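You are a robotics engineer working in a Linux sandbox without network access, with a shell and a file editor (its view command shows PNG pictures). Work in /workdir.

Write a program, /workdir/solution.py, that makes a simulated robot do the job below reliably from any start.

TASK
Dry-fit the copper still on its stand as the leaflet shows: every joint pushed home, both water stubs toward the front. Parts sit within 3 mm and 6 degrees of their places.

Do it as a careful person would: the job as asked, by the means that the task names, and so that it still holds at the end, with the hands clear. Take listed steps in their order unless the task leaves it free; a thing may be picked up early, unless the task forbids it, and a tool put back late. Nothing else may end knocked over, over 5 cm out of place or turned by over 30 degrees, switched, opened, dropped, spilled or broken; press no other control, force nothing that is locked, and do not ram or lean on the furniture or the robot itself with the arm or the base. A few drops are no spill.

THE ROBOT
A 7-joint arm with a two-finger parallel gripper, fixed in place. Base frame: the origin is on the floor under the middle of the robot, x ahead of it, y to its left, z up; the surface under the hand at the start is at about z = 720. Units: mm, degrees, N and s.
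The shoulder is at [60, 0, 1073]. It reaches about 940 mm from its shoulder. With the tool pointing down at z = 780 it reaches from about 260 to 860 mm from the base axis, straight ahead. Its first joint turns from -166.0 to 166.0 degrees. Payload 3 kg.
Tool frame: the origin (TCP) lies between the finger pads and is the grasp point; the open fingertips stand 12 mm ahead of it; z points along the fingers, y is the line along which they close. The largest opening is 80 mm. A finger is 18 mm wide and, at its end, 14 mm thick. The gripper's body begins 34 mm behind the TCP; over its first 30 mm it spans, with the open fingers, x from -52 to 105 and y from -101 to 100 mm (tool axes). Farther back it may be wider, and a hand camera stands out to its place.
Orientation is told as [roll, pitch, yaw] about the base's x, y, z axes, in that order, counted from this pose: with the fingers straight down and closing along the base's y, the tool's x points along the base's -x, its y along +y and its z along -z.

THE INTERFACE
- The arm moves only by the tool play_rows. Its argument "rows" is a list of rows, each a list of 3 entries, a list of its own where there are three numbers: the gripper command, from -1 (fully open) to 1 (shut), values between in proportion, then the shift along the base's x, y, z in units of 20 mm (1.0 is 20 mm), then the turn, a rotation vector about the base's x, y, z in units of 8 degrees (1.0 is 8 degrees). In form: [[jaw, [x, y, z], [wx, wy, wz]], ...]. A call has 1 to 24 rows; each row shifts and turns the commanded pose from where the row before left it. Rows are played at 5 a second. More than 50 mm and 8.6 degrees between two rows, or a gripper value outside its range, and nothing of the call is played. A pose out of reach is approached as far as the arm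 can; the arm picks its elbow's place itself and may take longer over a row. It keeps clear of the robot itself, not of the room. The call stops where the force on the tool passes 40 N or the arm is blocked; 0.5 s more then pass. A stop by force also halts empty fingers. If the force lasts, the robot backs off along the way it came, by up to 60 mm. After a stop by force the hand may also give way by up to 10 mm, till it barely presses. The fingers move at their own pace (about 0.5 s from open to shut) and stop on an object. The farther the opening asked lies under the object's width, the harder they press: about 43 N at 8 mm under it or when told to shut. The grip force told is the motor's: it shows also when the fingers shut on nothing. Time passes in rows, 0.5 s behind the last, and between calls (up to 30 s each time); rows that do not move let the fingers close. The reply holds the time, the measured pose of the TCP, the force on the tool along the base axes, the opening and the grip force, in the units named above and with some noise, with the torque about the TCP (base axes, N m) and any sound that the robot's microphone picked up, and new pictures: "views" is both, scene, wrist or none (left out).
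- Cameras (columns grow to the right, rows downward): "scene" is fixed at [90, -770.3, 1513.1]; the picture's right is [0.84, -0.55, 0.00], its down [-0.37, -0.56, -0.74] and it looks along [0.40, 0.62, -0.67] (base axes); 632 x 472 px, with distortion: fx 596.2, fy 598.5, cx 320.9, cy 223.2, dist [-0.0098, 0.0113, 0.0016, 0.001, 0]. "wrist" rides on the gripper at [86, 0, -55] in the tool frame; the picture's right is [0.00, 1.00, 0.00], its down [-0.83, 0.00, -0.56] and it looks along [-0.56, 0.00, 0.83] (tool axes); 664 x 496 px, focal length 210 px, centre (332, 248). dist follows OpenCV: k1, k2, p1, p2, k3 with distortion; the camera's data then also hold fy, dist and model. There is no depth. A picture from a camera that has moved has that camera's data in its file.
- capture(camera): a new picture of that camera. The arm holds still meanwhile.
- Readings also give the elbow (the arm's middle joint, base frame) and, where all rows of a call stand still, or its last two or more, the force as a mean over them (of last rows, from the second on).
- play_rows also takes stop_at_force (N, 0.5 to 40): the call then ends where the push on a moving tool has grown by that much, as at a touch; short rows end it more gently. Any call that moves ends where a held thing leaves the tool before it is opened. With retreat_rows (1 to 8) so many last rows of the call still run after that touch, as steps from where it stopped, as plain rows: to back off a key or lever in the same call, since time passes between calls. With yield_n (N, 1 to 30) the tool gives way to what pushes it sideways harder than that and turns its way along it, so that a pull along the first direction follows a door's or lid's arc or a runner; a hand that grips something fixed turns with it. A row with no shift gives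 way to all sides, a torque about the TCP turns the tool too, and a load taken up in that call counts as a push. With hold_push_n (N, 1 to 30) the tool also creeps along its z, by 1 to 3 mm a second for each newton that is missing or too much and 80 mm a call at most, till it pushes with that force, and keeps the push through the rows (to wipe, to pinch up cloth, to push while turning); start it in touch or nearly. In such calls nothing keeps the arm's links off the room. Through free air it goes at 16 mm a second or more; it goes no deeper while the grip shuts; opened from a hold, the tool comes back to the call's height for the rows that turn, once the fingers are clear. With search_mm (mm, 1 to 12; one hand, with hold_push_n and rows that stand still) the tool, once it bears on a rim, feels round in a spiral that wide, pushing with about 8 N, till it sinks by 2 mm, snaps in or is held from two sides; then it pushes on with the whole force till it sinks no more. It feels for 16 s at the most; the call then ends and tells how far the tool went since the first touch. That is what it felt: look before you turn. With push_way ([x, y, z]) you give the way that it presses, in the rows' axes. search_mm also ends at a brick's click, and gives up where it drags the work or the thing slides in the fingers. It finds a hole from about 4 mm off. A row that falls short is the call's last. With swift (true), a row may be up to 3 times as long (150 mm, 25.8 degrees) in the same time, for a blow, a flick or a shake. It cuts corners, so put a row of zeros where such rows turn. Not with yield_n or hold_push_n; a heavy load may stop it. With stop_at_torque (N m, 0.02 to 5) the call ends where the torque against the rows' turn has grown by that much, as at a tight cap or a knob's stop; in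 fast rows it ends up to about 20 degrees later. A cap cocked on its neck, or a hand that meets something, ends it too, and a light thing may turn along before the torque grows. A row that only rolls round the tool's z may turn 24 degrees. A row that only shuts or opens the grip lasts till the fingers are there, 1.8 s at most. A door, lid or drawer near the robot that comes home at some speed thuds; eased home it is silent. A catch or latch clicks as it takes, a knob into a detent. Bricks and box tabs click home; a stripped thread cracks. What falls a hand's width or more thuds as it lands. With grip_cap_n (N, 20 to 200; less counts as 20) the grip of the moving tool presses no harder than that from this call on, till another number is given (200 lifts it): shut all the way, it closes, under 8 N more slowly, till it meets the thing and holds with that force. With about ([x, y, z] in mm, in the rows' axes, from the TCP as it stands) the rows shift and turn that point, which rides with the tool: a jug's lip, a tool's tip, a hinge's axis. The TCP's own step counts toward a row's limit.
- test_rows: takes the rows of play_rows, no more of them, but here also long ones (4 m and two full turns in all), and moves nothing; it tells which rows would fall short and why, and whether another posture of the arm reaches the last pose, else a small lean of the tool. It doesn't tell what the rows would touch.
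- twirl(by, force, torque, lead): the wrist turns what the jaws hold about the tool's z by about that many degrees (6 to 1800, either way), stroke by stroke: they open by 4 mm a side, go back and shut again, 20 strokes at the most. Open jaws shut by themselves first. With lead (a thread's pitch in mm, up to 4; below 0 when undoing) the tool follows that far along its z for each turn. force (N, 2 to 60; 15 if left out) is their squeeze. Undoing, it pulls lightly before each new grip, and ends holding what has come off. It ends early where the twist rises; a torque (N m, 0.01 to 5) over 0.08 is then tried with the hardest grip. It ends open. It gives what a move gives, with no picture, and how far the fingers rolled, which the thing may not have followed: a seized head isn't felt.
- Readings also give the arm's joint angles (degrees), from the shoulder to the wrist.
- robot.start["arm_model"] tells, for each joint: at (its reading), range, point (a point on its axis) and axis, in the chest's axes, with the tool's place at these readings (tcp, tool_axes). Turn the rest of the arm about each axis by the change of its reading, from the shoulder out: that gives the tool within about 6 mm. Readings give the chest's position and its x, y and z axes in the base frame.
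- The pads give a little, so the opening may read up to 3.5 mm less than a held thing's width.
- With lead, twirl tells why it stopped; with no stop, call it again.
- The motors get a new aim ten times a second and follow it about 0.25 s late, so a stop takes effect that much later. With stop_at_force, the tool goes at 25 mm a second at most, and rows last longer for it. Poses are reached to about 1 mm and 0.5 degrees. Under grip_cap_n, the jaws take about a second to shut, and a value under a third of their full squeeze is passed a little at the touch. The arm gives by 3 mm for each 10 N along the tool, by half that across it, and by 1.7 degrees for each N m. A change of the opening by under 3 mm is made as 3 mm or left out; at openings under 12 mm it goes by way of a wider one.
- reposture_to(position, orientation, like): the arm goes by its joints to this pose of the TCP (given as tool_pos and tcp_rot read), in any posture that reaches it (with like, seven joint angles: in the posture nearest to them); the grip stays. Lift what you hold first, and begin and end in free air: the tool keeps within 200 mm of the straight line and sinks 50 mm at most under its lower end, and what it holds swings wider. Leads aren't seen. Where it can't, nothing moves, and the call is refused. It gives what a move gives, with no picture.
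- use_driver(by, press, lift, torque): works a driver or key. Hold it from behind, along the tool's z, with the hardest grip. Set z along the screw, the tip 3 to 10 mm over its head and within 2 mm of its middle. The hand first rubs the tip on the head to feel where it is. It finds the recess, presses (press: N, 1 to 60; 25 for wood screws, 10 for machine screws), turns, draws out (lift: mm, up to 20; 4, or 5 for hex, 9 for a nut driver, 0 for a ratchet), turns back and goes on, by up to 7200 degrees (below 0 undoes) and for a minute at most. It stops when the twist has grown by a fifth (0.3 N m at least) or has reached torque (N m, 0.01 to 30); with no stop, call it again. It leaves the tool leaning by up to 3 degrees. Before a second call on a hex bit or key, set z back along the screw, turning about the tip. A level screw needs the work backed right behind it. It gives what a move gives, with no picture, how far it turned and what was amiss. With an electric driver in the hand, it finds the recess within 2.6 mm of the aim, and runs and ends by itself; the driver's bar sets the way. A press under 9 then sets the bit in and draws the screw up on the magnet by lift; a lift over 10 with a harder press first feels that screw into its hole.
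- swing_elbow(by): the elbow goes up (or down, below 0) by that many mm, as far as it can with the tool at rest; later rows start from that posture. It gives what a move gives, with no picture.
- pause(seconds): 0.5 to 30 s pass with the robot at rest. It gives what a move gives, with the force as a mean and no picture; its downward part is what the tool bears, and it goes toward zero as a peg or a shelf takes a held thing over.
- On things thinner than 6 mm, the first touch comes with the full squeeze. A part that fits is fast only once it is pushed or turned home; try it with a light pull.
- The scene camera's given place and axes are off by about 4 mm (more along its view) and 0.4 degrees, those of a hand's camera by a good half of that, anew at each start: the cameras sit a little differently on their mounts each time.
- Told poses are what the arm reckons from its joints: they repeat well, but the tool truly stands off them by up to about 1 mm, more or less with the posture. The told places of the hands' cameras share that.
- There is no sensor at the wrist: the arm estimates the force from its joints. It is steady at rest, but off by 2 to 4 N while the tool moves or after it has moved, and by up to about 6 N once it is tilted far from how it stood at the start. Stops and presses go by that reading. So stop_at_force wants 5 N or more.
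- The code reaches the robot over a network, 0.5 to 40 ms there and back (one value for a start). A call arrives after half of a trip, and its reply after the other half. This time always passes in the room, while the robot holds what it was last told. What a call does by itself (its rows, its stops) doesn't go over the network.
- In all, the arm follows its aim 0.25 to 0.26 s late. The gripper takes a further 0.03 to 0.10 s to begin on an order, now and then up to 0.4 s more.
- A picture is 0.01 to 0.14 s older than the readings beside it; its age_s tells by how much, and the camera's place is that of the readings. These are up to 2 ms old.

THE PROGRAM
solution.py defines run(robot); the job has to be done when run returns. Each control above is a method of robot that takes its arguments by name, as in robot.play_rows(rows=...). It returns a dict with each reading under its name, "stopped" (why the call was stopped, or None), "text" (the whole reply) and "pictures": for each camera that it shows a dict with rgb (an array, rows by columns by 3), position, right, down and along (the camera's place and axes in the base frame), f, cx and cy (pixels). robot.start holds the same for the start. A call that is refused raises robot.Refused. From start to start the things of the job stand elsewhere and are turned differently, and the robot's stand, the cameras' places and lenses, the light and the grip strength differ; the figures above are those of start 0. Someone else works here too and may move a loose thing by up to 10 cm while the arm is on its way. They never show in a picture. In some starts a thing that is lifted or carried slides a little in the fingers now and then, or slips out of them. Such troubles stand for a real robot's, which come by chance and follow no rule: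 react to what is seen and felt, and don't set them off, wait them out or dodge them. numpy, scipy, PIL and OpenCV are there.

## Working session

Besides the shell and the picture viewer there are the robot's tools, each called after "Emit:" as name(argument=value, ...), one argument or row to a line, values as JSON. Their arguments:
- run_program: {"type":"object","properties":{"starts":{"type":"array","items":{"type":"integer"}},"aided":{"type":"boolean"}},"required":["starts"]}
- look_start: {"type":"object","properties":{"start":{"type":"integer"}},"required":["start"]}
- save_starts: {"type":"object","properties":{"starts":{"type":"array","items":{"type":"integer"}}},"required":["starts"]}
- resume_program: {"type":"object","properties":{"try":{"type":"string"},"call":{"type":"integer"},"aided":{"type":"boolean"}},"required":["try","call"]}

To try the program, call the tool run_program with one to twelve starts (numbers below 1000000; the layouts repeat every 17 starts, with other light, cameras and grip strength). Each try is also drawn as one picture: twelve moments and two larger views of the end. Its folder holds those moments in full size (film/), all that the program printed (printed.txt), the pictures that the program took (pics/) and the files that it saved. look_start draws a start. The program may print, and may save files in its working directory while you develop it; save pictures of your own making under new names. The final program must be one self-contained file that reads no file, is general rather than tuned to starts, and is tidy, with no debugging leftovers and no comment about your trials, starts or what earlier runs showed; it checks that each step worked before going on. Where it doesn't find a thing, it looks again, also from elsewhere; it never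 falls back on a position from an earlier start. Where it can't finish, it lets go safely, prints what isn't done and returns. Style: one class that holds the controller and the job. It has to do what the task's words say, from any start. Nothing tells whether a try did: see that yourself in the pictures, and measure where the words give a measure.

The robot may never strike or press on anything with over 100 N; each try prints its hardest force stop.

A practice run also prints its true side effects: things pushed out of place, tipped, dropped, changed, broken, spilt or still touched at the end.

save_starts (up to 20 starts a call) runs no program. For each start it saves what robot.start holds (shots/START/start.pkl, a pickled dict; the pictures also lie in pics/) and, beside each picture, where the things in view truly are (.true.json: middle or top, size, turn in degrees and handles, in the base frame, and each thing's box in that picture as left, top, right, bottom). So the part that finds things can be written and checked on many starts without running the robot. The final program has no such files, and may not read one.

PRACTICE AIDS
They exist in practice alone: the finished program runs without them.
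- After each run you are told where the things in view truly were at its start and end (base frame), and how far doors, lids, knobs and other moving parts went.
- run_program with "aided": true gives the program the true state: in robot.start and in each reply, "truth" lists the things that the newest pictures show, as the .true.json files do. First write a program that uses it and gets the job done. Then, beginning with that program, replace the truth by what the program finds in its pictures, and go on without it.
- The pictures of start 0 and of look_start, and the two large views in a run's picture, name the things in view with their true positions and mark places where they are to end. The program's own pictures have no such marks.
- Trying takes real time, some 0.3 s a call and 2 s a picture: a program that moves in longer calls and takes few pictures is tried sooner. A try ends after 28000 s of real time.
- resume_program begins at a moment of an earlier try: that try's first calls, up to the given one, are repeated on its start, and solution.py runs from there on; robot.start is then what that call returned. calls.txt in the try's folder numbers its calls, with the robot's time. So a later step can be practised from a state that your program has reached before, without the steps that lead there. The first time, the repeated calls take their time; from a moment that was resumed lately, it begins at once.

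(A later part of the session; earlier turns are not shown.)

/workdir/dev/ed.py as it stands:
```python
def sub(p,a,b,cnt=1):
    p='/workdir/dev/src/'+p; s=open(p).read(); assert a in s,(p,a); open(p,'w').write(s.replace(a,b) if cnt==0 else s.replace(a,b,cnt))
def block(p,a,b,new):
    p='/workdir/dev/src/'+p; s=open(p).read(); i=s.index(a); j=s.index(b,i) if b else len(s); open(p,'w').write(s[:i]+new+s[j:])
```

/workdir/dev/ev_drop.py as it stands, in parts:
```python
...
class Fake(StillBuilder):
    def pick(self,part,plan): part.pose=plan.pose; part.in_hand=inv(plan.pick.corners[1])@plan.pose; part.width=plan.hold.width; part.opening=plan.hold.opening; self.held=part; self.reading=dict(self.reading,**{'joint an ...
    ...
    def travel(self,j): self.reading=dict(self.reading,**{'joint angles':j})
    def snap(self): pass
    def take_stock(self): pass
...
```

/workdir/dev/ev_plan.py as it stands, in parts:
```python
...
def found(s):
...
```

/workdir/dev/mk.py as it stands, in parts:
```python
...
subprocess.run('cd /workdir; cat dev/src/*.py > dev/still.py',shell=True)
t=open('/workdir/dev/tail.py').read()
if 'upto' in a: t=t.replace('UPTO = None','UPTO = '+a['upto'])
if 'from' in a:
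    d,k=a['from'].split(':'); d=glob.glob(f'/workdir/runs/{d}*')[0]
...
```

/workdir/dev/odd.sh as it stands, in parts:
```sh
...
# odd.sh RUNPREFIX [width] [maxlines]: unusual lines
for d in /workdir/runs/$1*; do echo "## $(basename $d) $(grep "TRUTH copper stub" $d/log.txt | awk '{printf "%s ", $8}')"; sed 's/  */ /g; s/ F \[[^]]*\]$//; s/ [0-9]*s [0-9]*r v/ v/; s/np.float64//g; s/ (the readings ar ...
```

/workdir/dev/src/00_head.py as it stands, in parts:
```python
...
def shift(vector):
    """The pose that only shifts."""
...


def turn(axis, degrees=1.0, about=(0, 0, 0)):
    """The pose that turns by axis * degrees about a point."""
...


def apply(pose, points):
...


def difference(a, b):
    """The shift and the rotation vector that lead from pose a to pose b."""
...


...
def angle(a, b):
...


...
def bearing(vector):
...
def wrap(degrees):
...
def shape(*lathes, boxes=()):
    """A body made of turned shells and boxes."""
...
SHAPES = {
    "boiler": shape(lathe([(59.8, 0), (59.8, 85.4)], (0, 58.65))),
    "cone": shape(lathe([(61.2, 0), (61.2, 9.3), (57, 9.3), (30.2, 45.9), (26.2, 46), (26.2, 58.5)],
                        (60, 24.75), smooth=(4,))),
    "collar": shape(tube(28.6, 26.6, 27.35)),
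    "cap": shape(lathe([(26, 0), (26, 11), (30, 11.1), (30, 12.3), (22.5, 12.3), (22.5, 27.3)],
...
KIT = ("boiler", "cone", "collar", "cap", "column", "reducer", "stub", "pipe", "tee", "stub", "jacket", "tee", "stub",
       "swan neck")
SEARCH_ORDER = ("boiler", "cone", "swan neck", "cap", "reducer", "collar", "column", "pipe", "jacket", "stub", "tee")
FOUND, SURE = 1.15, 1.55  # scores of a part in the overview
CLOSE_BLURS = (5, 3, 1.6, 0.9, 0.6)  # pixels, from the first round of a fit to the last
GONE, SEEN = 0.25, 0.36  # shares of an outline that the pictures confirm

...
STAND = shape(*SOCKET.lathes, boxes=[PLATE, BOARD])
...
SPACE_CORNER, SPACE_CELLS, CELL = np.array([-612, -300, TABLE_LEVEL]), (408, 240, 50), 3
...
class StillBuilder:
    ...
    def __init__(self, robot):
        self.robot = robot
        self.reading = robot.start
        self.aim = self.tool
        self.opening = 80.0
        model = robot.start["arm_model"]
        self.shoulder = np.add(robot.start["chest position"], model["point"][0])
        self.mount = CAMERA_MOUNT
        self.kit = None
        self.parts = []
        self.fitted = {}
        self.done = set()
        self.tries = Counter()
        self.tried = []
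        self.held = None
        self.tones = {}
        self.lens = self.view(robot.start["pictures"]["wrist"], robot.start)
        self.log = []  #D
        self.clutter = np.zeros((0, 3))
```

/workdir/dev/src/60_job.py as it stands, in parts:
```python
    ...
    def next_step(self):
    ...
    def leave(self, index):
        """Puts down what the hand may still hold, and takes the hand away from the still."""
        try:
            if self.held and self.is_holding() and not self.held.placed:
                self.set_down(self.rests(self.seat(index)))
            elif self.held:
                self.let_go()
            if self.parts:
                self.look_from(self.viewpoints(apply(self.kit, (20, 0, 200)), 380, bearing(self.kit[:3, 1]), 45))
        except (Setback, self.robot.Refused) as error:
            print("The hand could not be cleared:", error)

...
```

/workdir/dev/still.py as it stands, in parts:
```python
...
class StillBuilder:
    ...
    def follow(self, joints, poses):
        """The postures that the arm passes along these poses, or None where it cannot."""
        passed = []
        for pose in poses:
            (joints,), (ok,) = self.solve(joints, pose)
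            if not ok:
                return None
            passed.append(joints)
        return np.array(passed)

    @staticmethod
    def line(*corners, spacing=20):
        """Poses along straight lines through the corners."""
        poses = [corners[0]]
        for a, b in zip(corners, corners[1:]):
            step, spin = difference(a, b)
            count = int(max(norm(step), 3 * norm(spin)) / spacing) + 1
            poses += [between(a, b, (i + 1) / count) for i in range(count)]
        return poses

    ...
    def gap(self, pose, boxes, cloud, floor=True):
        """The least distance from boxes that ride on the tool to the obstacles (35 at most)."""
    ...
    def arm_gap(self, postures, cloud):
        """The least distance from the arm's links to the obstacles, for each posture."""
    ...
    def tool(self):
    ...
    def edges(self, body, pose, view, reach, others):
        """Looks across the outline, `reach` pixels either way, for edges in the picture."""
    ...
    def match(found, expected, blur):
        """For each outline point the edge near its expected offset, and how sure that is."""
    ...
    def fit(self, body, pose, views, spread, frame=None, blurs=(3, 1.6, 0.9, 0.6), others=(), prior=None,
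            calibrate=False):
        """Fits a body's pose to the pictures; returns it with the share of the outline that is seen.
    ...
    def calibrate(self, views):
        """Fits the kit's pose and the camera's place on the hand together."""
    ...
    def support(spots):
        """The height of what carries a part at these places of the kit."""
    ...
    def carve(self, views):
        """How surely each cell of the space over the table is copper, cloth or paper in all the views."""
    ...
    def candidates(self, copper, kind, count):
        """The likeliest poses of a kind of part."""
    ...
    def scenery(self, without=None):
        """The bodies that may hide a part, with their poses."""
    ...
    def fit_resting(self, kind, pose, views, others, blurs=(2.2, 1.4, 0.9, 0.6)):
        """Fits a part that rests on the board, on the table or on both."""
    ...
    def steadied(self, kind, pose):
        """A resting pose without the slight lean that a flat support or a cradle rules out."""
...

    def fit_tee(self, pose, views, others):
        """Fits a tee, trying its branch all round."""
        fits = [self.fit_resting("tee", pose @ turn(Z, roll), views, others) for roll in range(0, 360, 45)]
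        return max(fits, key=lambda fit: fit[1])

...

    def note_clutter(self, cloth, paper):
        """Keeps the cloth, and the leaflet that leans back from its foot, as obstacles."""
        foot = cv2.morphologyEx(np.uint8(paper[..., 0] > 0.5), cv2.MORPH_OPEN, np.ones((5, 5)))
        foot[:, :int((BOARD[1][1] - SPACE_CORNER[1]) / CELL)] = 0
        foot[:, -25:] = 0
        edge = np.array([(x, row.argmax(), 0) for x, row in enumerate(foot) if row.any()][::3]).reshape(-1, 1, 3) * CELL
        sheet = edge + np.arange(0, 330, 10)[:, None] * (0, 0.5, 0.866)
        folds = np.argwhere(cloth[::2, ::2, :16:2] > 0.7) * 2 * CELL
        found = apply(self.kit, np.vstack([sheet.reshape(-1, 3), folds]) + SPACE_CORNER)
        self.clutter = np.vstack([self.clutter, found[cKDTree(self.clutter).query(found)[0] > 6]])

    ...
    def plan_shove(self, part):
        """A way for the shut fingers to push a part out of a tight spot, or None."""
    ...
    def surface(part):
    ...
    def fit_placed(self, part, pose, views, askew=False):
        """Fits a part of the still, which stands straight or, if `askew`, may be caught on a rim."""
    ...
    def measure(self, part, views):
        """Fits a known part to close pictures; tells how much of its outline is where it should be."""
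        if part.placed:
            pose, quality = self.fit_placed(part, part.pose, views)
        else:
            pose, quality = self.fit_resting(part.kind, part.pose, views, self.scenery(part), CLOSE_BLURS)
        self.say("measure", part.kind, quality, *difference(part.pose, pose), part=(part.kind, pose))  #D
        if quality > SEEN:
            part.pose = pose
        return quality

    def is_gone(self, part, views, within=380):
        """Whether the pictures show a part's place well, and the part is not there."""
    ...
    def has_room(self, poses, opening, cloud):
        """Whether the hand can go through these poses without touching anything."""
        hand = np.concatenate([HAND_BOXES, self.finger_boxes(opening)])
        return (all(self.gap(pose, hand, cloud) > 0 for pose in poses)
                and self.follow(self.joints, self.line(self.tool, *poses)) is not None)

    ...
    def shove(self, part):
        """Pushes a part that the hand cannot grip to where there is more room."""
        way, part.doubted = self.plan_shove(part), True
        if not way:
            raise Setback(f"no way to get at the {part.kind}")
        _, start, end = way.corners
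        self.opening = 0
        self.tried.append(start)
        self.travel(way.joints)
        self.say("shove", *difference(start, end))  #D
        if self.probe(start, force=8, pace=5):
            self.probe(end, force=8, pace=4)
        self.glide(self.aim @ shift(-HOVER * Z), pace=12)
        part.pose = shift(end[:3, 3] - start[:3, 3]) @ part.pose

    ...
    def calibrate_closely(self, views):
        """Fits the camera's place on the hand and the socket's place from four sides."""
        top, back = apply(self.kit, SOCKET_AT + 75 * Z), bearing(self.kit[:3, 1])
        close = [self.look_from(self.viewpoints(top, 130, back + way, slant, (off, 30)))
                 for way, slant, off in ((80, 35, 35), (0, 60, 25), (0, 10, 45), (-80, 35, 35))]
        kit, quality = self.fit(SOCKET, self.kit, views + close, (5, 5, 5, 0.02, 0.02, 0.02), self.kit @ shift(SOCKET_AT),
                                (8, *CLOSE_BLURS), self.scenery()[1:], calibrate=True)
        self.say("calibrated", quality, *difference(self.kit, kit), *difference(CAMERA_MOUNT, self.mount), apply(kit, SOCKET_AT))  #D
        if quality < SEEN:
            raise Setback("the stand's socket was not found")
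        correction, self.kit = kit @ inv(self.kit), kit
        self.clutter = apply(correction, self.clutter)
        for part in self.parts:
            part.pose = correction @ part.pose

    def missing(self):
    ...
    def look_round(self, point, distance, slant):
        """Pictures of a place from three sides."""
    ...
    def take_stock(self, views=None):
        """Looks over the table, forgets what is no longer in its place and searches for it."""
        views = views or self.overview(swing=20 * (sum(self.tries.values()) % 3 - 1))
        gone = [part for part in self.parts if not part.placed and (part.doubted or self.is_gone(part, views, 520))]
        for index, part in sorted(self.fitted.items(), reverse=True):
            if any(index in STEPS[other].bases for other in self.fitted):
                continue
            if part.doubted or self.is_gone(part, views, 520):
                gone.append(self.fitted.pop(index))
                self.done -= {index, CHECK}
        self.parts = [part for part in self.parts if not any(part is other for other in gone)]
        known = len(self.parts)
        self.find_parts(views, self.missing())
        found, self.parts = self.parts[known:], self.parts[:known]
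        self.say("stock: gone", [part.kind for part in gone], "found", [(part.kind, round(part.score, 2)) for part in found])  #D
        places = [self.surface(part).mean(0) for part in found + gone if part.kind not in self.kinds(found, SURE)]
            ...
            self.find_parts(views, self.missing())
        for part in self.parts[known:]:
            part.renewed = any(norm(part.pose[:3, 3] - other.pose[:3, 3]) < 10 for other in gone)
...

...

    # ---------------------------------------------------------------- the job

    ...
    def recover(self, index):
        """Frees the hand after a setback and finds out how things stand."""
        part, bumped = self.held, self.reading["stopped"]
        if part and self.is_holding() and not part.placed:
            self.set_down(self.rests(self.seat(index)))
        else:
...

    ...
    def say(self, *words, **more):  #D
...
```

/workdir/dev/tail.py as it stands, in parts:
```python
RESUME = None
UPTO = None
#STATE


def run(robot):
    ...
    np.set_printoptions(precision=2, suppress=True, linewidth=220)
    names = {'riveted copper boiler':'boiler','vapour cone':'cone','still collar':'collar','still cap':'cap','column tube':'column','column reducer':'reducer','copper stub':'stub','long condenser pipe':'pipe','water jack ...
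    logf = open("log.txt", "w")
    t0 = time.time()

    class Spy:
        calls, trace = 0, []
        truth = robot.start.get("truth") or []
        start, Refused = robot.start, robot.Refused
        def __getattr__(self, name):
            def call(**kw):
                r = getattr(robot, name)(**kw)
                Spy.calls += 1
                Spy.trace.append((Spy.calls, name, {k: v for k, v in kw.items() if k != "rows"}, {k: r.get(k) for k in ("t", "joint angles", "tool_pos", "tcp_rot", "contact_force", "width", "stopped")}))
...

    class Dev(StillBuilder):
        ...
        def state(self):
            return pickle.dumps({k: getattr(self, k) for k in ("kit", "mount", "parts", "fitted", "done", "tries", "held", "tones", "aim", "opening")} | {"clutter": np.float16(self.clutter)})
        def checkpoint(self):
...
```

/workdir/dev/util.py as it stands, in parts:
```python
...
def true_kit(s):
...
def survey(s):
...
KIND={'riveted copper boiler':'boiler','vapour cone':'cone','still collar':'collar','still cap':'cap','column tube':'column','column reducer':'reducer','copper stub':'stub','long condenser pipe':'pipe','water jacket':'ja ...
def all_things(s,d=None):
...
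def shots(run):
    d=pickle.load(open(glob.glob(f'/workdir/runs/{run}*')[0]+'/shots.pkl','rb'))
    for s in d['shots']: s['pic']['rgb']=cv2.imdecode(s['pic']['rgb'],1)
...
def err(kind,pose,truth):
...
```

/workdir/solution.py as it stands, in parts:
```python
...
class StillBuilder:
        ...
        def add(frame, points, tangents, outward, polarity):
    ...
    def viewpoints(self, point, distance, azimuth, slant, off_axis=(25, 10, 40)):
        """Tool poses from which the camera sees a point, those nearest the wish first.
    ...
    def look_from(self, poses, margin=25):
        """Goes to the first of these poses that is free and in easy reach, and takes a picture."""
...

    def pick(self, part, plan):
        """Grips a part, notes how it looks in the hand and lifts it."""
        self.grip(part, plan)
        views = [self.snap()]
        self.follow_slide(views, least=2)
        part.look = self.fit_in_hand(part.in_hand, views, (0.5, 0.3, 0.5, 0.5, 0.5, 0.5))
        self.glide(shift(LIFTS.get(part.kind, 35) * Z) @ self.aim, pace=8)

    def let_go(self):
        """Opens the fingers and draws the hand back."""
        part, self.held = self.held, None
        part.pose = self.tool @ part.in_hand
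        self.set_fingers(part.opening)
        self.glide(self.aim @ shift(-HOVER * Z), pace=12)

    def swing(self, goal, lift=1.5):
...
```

```bash
cd /workdir; cat > /tmp/e6.py <<'E'
import sys; sys.path.insert(0,'/workdir/dev')
from ed import *
block('35_parts.py','    def fit_tee(','    def note_clutter(','''    def fit_leaning(self, kind, pose, views, others, to_beat):
        """Fits a part that may have come to lean on something, if that is clearly better than a given fit."""
        body, fits = SHAPES[kind], [to_beat]
        middle = apply(pose, body.points.mean(0))
        others = [(other, at) for other, at in others if norm(apply(at, other.points.mean(0)) - middle) < 190]
        lean = np.degrees(np.arctan2(12, norm(apply(pose, body.points) - middle, axis=1).max()))
        for axis in (0 * X, X, -X, Y, -Y):
            start = turn(axis, lean, middle) @ pose
            start = shift((apply(pose, body.points)[:, 2].min() - apply(start, body.points)[:, 2].min()) * Z) @ start
            fitted, quality = self.fit(body, start, views, (8, 8, 8, 20, 20, 20), shift(middle), (4, 2.2, 1.4, 0.9, 0.6), others)
            local = apply(inv(self.kit) @ fitted, body.points)
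            if -3 < (local[:, 2] - self.support(local)).min() < 17 and quality > to_beat[1] + 0.1:
                fits.append((self.steadied(kind, fitted), quality))
        return max(fits, key=lambda fit: fit[1])

    @staticmethod
    def best_turned(kind, pose, fit, within=45):
        """The best fit from a pose; a tee's branch, which a highlight can mimic, is tried at other bearings too."""
        spins = range(-within, within + 1, 15) if kind == "tee" else [0]
        fits = [(fit(pose @ turn(Z, spin)), 0.03 * bool(spin)) for spin in spins]
        return max(fits, key=lambda entry: entry[0][1] - entry[1])[0]

    def best_guess(self, copper, kind, views, fallen):
        """The likeliest pose of a part of this kind, with its score."""
        guesses, others = [], self.scenery()
        for likeness, pose in self.candidates(copper, kind, 40):
            guesses.append((likeness, *self.fit_resting(kind, pose, views, others)))
            guesses.sort(key=lambda guess: -guess[0] - 2 * guess[2])
            if len(guesses) >= 6 and guesses[0][0] + 2 * guesses[0][2] > SURE + 0.2 * (len(guesses) < 14):
                break
        parts = []
        for likeness, pose, quality in guesses[:3 if fallen else 1]:
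            if kind == "tee":
                pose, quality = self.best_turned(kind, pose, lambda start: self.fit_resting(kind, start, views, others), 180)
            if fallen and quality < CLEAR:
                pose, quality = self.fit_leaning(kind, pose, views, others, (pose, quality))
            parts.append(Record(kind=kind, pose=pose, score=likeness + 2 * quality, placed=False, doubted=False,
                                renewed=False, misses=0))
        return max(parts, key=lambda part: part.score)

    def find_parts(self, views, kinds, fallen=False):
        """Looks for these parts among the copper that the known ones do not account for; returns its guesses."""
        copper, cloth, paper = map(np.ascontiguousarray, self.carve(views))
        self.note_clutter(cloth, paper)

        def strike_out(part):
            cells = (apply(inv(self.kit) @ part.pose, SHAPES[part.kind].points) - SPACE_CORNER) / CELL
            patch = np.zeros(copper.shape[:2], np.uint8)
            cv2.fillConvexPoly(patch, cv2.convexHull(np.int32(cells[:, 1::-1].round())), 1)
            copper[cv2.dilate(patch, np.ones((5, 5))) > 0] = 0

        for part in self.parts:
            strike_out(part)
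        copper[paper[..., 0] > 0.5] = 0
        guesses = []
        for kind in sorted(kinds, key=SEARCH_ORDER.index):
            if (copper[..., 2:] > 0.45).any():
                guesses.append(self.best_guess(copper, kind, views, fallen))
                if guesses[-1].score > FOUND:
                    self.parts.append(guesses[-1])
                    strike_out(guesses[-1])
        return guesses

''')
sub('00_head.py','GONE, SEEN = 0.25, 0.36  #','GONE, SEEN, CLEAR = 0.25, 0.36, 0.55  #')
sub('10_arm.py','xxxx','') if 0 else None
sub('00_head.py','        self.log = []  #D\n','')
sub('00_head.py','        self.held = None\n','        self.held = None\n        self.upset = False\n')
block('50_handle.py','''        if part.placed:
            pose, quality = self.fit_placed''','''        self.say("measure"''','''        kind, others = part.kind, self.scenery(part)
        pose, quality = self.best_turned(kind, part.pose, lambda start: (
            self.fit_placed(part, start, views) if part.placed else self.fit_resting(kind, start, views, others, CLOSE_BLURS)))
        if self.upset and not part.placed and quality < CLEAR:
            pose, quality = self.fit_leaning(kind, part.pose, views, others, (pose, quality))
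''')
sub('60_job.py','''        pose, quality = self.fit_placed(part, part.pose, views)
''','''        pose, quality = self.best_turned(part.kind, part.pose, lambda start: self.fit_placed(part, start, views))
''')
sub('60_job.py','''        correction, self.kit = kit @ inv(self.kit), kit
        self.clutter = apply(correction, self.clutter)
        for part in self.parts:
            part.pose = correction @ part.pose
''','''        self.clutter = apply(kit @ inv(self.kit), self.clutter)
        self.move_kit(kit)

    def move_kit(self, kit):
        """Takes over a new pose of the kit, and of the parts with it."""
        for part in self.parts:
            part.pose = kit @ inv(self.kit) @ part.pose
        self.kit = kit
''')
block('60_job.py','''        gone = [part for part in self.parts if not''','''        for index, part in sorted''','''        kit, quality = self.fit(STAND, self.kit, views, (10, 10, 0.1, 0.02, 0.02, 2), None, CLOSE_BLURS, self.scenery()[1:])
        self.say("kit again", quality, *difference(self.kit, kit))  #D
        if quality > SEEN and norm(kit[:2, 3] - self.kit[:2, 3]) > 3:
            self.move_kit(kit)
        gone = [part for part in self.parts if not part.placed and (part.doubted or self.is_gone(part, views, 520))]
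''')
block('60_job.py','''        known = len(self.parts)''','''        for part in self.parts[known:]:''','''        known, wanted = len(self.parts), self.missing()
        guesses = self.find_parts(views, wanted)
        self.say("stock: gone", [part.kind for part in gone], "found", [(part.kind, round(float(part.score), 2)) for part in guesses])  #D
        unsure = [part for part in guesses if part.score < SURE]
        if unsure or self.missing():
            for part in (unsure + [part for part in gone if part.kind in self.missing()])[:3]:
                views = views + self.look_round(np.r_[self.surface(part).mean(0)[:2], self.kit[2, 3]], 250, 25)
            self.parts = self.parts[:known]
            self.find_parts(views, wanted, self.upset)
''')
block('60_job.py','''    @staticmethod
    def kinds(''','''    # ---------------------------------------------------------------- the job''','')
sub('60_job.py','''        part, bumped = self.held, self.reading["stopped"]
''','''        part, bumped = self.held, self.reading["stopped"]
        self.upset |= bool(part or bumped)
''')
sub('50_handle.py','''        way, part.doubted = self.plan_shove(part), True
''','''        way, part.doubted, self.upset = self.plan_shove(part), True, True
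''')
sub('50_handle.py','''                and self.follow(self.joints, self.line(self.tool, *poses)) is not None)''','''                and passed is not None and self.arm_gap(passed, cloud).min() > 0)''')
sub('50_handle.py','''        return (all(self.gap(pose, hand, cloud) > 0 for pose in poses)''','''        passed = self.follow(self.joints, self.line(self.tool, *poses))
        return (all(self.gap(pose, hand, cloud) > 0 for pose in poses)''')
E
python3 /tmp/e6.py; sed -i 's/"tones", "aim", "opening")/"tones", "aim", "opening", "upset")/' dev/tail.py; python3 dev/mk.py; python3 dev/undef.py dev/still.py; cat > dev/ev_tee.py <<'E'
# tee yaw errors of measure() on recorded close pairs, from perturbed starts
import sys; sys.path.insert(0,'/workdir/dev')
from util import *
import re
for run in sys.argv[1:]:
    b,at,S=shots(run); out=[]
    for line in open(glob.glob(f'/workdir/runs/{run}*')[0]+'/log.txt'):
        m=re.match(r'\[(\d+) .* v(\d+)\] (measure tee|inspect .* tee)',line)
        if not m: continue
        n=int(m[2]); views=[at(n-2),at(n-1)]; truth=S[n-1]['truth']
        tees=[p for p in b.parts if p.kind=='tee' and p is not b.held]
        part=min(tees,key=lambda p:norm(p.pose[:3,3]-views[0].tool[:3,3]))
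        if abs(part.pose[2,2])<0.9: continue
        c=b.surface(part).mean(0); t=min([t for t in truth if t['name']=='jacket tee'],key=lambda t:norm(c-t['centre']))
        p0=part.pose.copy(); e=[]
        for d in (0,-25,25):
            part.pose=p0@turn(Z,d); q=b.measure(part,views); e.append(int(round(wrap(bearing(part.pose[:3,0])-t['yaw']))))
        out.append(f'{n}:{q:.2f}{e}'.replace(' ',''))
    print(run[-3:],*out[:8],flush=True)
E
export OMP_NUM_THREADS=1; (python3 dev/ev_tee.py 019_start116 019_start106 019_start107 019_start110 019_start111 > /tmp/d1.txt 2>&1 &); time python3 dev/ev_tee.py 019_start112 019_start113 019_start115 019_start118 019_start120 018_start104; cat /tmp/d1.txt
```

```text
undefined self. set()
undefined set()
unused {'run', '__init__'} set()
112 77:0.72[0,0,0] 79:0.75[1,1,1] 84:0.69[0,0,0] 89:0.59[0,0,0] 91:0.61[1,1,1] 96:0.00[1,26,-24] 98:0.61[1,1,0] 100:0.74[0,-27,0]
113 95:0.76[0,0,0] 97:0.81[0,0,0] 109:0.77[1,1,1] 114:0.76[0,0,0] 119:0.69[1,1,1] 121:0.67[1,1,1] 126:0.00[1,26,-24] 128:0.57[1,1,1]
115 71:0.74[0,0,0] 73:0.72[0,0,0] 78:0.76[0,0,0] 83:0.65[0,0,0] 85:0.65[1,1,-3] 90:0.00[1,26,-24] 92:0.63[0,0,-61] 94:0.73[0,0,0]
118 77:0.52[0,0,0] 79:0.57[1,1,1] 84:0.48[0,17,0] 89:0.51[-1,-1,-1] 91:0.47[1,1,-9] 96:0.00[1,26,-24] 98:0.38[2,19,1] 100:0.59[0,0,0]
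120 71:0.62[0,0,0] 73:0.65[0,0,0] 78:0.59[0,-1,0] 83:0.56[-1,-1,-1] 85:0.57[1,1,1] 90:0.00[1,26,-24] 92:0.49[-54,2,-54] 94:0.63[1,1,1]
104 77:0.65[0,0,0] 79:0.68[1,1,1] 85:0.12[5,30,-20] 101:0.70[1,0,-1] 106:0.59[0,0,0] 108:0.66[2,2,-71] 113:0.00[2,27,-23] 115:0.62[0,0,-1]
116 89:0.66[0,0,0] 91:0.71[1,1,1] 96:0.71[1,0,0] 101:0.62[0,0,0] 103:0.57[2,2,-1] 108:0.00[2,27,-23] 110:0.65[2,2,2] 112:0.77[0,0,0]
106 71:0.59[0,0,0] 73:0.73[0,0,0] 78:0.60[0,0,-1] 83:0.52[0,0,0] 85:0.54[2,2,-3] 90:0.00[2,27,-23] 92:0.48[1,1,-25] 94:0.68[0,0,0]
107 82:0.71[0,0,0] 84:0.74[1,1,1] 89:0.73[0,0,0] 94:0.64[0,0,0] 96:0.59[-2,-2,-2] 101:0.00[-2,23,-27] 103:0.65[0,0,1] 105:0.78[0,0,0]
110 71:0.79[1,1,1] 76:0.76[0,0,0] 81:0.64[1,1,1] 83:0.74[2,2,-62] 88:0.00[2,27,-23] 90:0.67[1,2,1] 92:0.79[0,0,0] 97:0.68[0,0,0]
111 82:0.73[0,0,0] 84:0.73[1,1,1] 89:0.69[0,-1,-1] 94:0.63[0,0,0] 96:0.65[1,1,1] 101:0.00[1,26,-24] 103:0.68[1,1,1] 105:0.75[-1,-1,0]
real	1m50.308s
user	1m16.419s
sys	0m0.578s
```

```bash
cd /workdir; cat > /tmp/e7.py <<'E'
import sys; sys.path.insert(0,'/workdir/dev')
from ed import *
block('35_parts.py','''    @staticmethod
    def best_turned(''','    def best_guess(','''    def best_turned(self, kind, pose, views, others, fit, within=45):
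        """The best fit from a pose; a tee's branch, which a highlight can mimic, is tried at other bearings too."""
        def evidence(result):
            seen = [self.edges(SHAPES[kind], result[0], view, 1, others) for view in views]
            return (result[1] - GONE) * sum(len(found.points) for found in seen if found)

        first = fit(pose)
        if kind != "tee":
            return first
        best = max((fit(pose @ turn(Z, spin)) for spin in range(-within, within + 1, 15) if spin), key=evidence)
        return best if evidence(best) > 1.06 * max(evidence(first), 0) else first

''')
sub('35_parts.py','''            if kind == "tee":
                pose, quality = self.best_turned(kind, pose, lambda start: self.fit_resting(kind, start, views, others), 180)
''','''            if kind == "tee":
                pose, quality = self.best_turned(
                    kind, pose, views, others, lambda start: self.fit_resting(kind, start, views, others), 180)
''')
sub('50_handle.py','self.best_turned(kind, part.pose, lambda start: (','self.best_turned(kind, part.pose, views, others, lambda start: (')
sub('60_job.py','''self.best_turned(part.kind, part.pose, lambda start: self.fit_placed(part, start, views))''','''self.best_turned(part.kind, part.pose, views, self.scenery(part),
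                                         lambda start: self.fit_placed(part, start, views))''')
E
python3 /tmp/e7.py; python3 dev/mk.py; export OMP_NUM_THREADS=1; (python3 dev/ev_tee.py 019_start116 019_start106 019_start107 019_start110 019_start111 > /tmp/d1.txt 2>&1 &); time python3 dev/ev_tee.py 019_start112 019_start113 019_start115 019_start118 019_start120 018_start104; cat /tmp/d1.txt; cat dev/ev_find.py
```

```text
112 77:0.72[0,0,0] 79:0.75[1,1,1] 84:0.69[0,0,0] 89:0.59[0,0,0] 91:0.61[1,1,1] 96:0.00[1,26,-24] 98:0.61[1,1,0] 100:0.74[0,0,0]
113 95:0.76[0,0,0] 97:0.81[0,0,0] 109:0.77[1,1,1] 114:0.76[0,0,0] 119:0.69[1,1,1] 121:0.67[1,1,1] 126:0.00[1,26,-24] 128:0.57[1,1,1]
115 71:0.74[0,0,0] 73:0.72[0,0,0] 78:0.76[0,0,0] 83:0.65[0,0,0] 85:0.67[1,1,1] 90:0.00[1,26,-24] 92:0.60[0,0,0] 94:0.73[0,0,0]
118 77:0.52[0,0,0] 79:0.57[1,1,1] 84:0.48[0,0,0] 89:0.51[-1,-1,-1] 91:0.49[1,1,1] 96:0.00[1,26,-24] 98:0.38[2,2,1] 100:0.59[0,0,0]
120 71:0.62[0,0,0] 73:0.65[0,0,0] 78:0.59[0,-1,0] 83:0.56[-1,-1,-1] 85:0.57[1,1,1] 90:0.00[1,26,-24] 92:0.44[2,2,2] 94:0.63[1,1,1]
104 77:0.65[0,0,0] 79:0.68[1,1,1] 85:0.12[5,30,-20] 101:0.70[1,1,1] 106:0.59[0,0,0] 108:0.65[2,2,2] 113:0.00[2,27,-23] 115:0.62[0,0,-1]
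116 89:0.66[0,0,0] 91:0.71[1,1,1] 96:0.71[1,0,0] 101:0.62[0,0,0] 103:0.57[2,2,-1] 108:0.00[2,27,-23] 110:0.65[2,2,2] 112:0.77[0,0,0]
106 71:0.59[0,0,0] 73:0.73[0,0,0] 78:0.60[0,-1,-1] 83:0.52[0,0,0] 85:0.55[2,2,2] 90:0.00[2,27,-23] 92:0.51[1,1,1] 94:0.68[0,0,0]
107 82:0.71[0,0,0] 84:0.74[1,1,1] 89:0.73[0,0,0] 94:0.64[0,0,0] 96:0.59[-2,1,1] 101:0.00[-2,23,-27] 103:0.65[0,0,1] 105:0.78[0,0,0]
110 71:0.79[1,1,1] 76:0.76[0,0,0] 81:0.64[1,1,1] 83:0.72[2,2,2] 88:0.00[2,27,-23] 90:0.67[1,2,1] 92:0.79[0,0,0] 97:0.68[0,0,0]
111 82:0.73[0,0,0] 84:0.73[1,1,1] 89:0.69[0,-1,-1] 94:0.63[0,0,0] 96:0.65[1,1,1] 101:0.00[1,26,-24] 103:0.68[1,1,1] 105:0.75[-1,-1,0]
import sys; sys.path.insert(0,'/workdir/dev')
from util import *
def centre(kind,T):
    p=SHAPES[kind].points;return apply(T,(p.min(0)+p.max(0))/2)
for s in map(int,sys.argv[1:]):
    b,V,d=survey(s);t=time.time()
    q=b.calibrate(V)
    b.find_parts(V,KIT);T=all_things(s,d);o=[]
    off=apply(inv(b.kit),true_kit(s)[:3,3])
    for (kind,log) in b.log:
        log=sorted(log,key=lambda l:-l[0])
        err=lambda P:min([(norm(apply(inv(b.kit),centre(kind,P))-apply(inv(true_kit(s)),t['centre'])),t['tilt'],t['yaw']) for t in T if KIND.get(t['name'])==kind])
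        e,tl,yw=err(log[0][3]);wrong=max([l[0] for l in log if err(l[3])[0]>12 or abs(angle(l[3][:3,2],Z)-err(l[3])[1])>30],default=0)
        a=angle(log[0][3][:3,2],Z)-tl
        y=f" y{wrap(bearing(log[0][3][:3,0])-yw):.0f}" if kind=='tee' and tl<45 else ''
        o.append(f"{kind[:4]} {log[0][0]:.1f}/{wrong:.1f}"+(f" E{e:.0f}" if e>3 else '')+(f" A{a:.0f}" if abs(a)>3 else '')+y)
    print(s,f'{time.time()-t:.0f}s',' | '.join(o),flush=True)
real	1m30.218s
user	1m29.160s
sys	0m0.446s
```

```bash
cd /workdir; cat > dev/ev_find.py <<'E'
import sys; sys.path.insert(0,'/workdir/dev')
from util import *
def centre(kind,T):
    p=SHAPES[kind].points;return apply(T,(p.min(0)+p.max(0))/2)
for s in map(int,sys.argv[1:]):
    b,V,d=survey(s);t=time.time()
    q=b.calibrate(V)
    G=b.find_parts(V,KIT);T=all_things(s,d);o=[]
    for g in G:
        e,tl,yw=min([(norm(apply(inv(b.kit),centre(g.kind,g.pose))-apply(inv(true_kit(s)),t['centre'])),t['tilt'],t['yaw']) for t in T if KIND.get(t['name'])==g.kind])
        a=angle(g.pose[:3,2],Z)-tl; y=wrap(bearing(g.pose[:3,0])-yw) if g.kind=='tee' and tl<45 else 0
        if g.score<1.6 or e>3 or abs(a)>3 or abs(y)>4: o.append(f"{g.kind[:4]} {g.score:.2f}"+(f" E{e:.0f}" if e>3 else '')+(f" A{a:.0f}" if abs(a)>3 else '')+(f' y{y:.0f}' if abs(y)>4 else ''))
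    print(s,f'{time.time()-t:.0f}s',len(b.parts),' | '.join(o),flush=True)
E
cat > /tmp/r119.py <<'E'
import sys; sys.path.insert(0,'/workdir/dev')
from util import *
b,at,S=shots('019_start119'); V=[at(i) for i in range(86,101)]; b.upset=True
b.parts=[p for p in b.parts if p.kind!='reducer']; n=len(b.parts)
for vs,f in ((V[:9],False),(V,True)):
    b.parts=b.parts[:n]; t=time.time(); g=b.find_parts(vs,['reducer'],f)[0]; print(g.score,err('reducer',g.pose,S[95]['truth']+S[97]['truth']),angle(g.pose[:3,2],Z),time.time()-t)
W=[at(101),at(102)]; b.upset=True; part=[p for p in b.parts if p.kind=='reducer'][0]; print('before',angle(part.pose[:3,2],Z)); t=time.time(); q=b.measure(part,W); print(q,err('reducer',part.pose,S[102]['truth']),angle(part.pose[:3,2],Z),time.time()-t)
E
export OMP_NUM_THREADS=1; (timeout 570 python3 dev/ev_find.py 0 1 2 3 4 5 6 7 8 > /tmp/d1.txt 2>&1 &); python3 /tmp/r119.py; timeout 500 python3 dev/ev_find.py 9 10 11 12 13 14 15 16; sleep 20; cat /tmp/d1.txt
```

```text
1.8572841318427498 [-0.86 -0.07 -0.47] 109.77342118287042 2.141366481781006
2.0280037352682916 [-0.58 -0.18 -0.55] 110.08351846059293 4.620487213134766
before 90.2017476629413
0.7699638374603843 [-1.07 -0.45 -0.72] 110.05245119349077 0.15400338172912598
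9 18s 14 stub 1.50 | tee 1.50
10 16s 14 
11 13s 14 
12 18s 14 boil 1.57 | swan 1.50 | colu 1.37
13 13s 14 
14 16s 14 
15 20s 14 tee 1.31
16 13s 14 
0 17s 14 tee 1.52
1 19s 14 boil 1.59 | colu 1.53 | stub 1.52 E4 | stub 1.51 | tee 1.53
2 17s 14 tee 1.34
3 15s 14 
4 14s 14 
5 15s 14 
6 22s 14 boil 1.56 | coll 1.58 | colu 1.38 | stub 1.55 | stub 1.52 | tee 1.60 | tee 1.28
7 14s 14 
8 14s 14 
```

```bash
cd /workdir; python3 - <<'E'
import sys; sys.path.insert(0,'/workdir/dev')
from ed import *
sub('60_job.py','''self.look_from(self.viewpoints(apply(self.kit, (20, 0, 200)), 380, bearing(self.kit[:3, 1]), 45))''','''self.look_from(self.viewpoints(apply(self.kit, (300, -90, 0)), 450, bearing(self.kit[:3, 1]), 12))''')
p='/workdir/dev/tail.py'; s=open(p).read()
s=s.replace('UPTO = None\n','UPTO = None\nINJECT = None\n')
s=s.replace('''                r = getattr(robot, name)(**kw)
''','''                drop = False
                if Spy.countdown is not None and (name == "reposture_to" or name == "play_rows" and "stop_at_force" not in kw and sum(norm(row[1]) for row in kw["rows"]) > 0.8):
                    drop, Spy.countdown = Spy.countdown == 0, (Spy.countdown - 1 if Spy.countdown else None)
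                if drop:
                    rows = kw.get("rows") or [[1, [0, 0, 0], [0, 0, 0]]] * 3
                    k = int(rng.integers(min(2, len(rows) - 1), min(len(rows), 15)))
                    jaw = max(-1, 1 - (b.reading["width"] + 24) / 40)
                    rows = rows[:k] + [[jaw, row[1], row[2]] for row in rows[k:k + 2]] + [[jaw, [0, 0, 0], [0, 0, 0]]] * 2 + [[1, [0, 0, 0], [0, 0, 0]]] * 4
                    r = dict(robot.play_rows(rows=rows)); r["stopped"] = "injected drop at %s" % np.round(apply(inv(b.kit), r["tool_pos"]))
                else:
                    r = getattr(robot, name)(**kw)
''')
s=s.replace("        calls, trace = 0, []\n","        calls, trace, countdown, dropped = 0, [], None, set()\n")
s=s.replace("    t0 = time.time()\n","    t0 = time.time()\n    rng = np.random.default_rng(int(robot.start['pictures']['wrist']['rgb'].sum()) if robot.start.get('pictures') and 'wrist' in robot.start['pictures'] else 0)\n",1)
s=s.replace('''        def snap(self):''','''        def pick(self, part, plan):
            self.picking = True
            try: super().pick(part, plan)
            finally: self.picking = False
        def grip(self, part, plan):
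            Spy.countdown = None
            super().grip(part, plan)
            index = self.next_step()
            if INJECT and getattr(self, "picking", False) and index not in Spy.dropped and rng.random() < INJECT.get(index, INJECT.get("all", 0)):
                Spy.dropped.add(index)
                Spy.countdown = 0 if rng.random() < INJECT.get("first", 0.45) else int(rng.integers(1, 5))
        def let_go(self):
            Spy.countdown = None
            super().let_go()
        def snap(self):''',1)
open(p,'w').write(s)
p='/workdir/dev/mk.py'; s=open(p).read()
s=s.replace("if 'from' in a:","if 'inject' in a: t=t.replace('INJECT = None','INJECT = '+a['inject'])\nif 'from' in a:")
open(p,'w').write(s)
E
python3 dev/mk.py 'inject={"all":0.25,13:0.6,7:0.35}'; python3 dev/undef.py solution.py
```

```text
undefined self. {'shots'}
undefined {'experiment'}
unused {'__init__', 'run', '__getattr__'} set()
```

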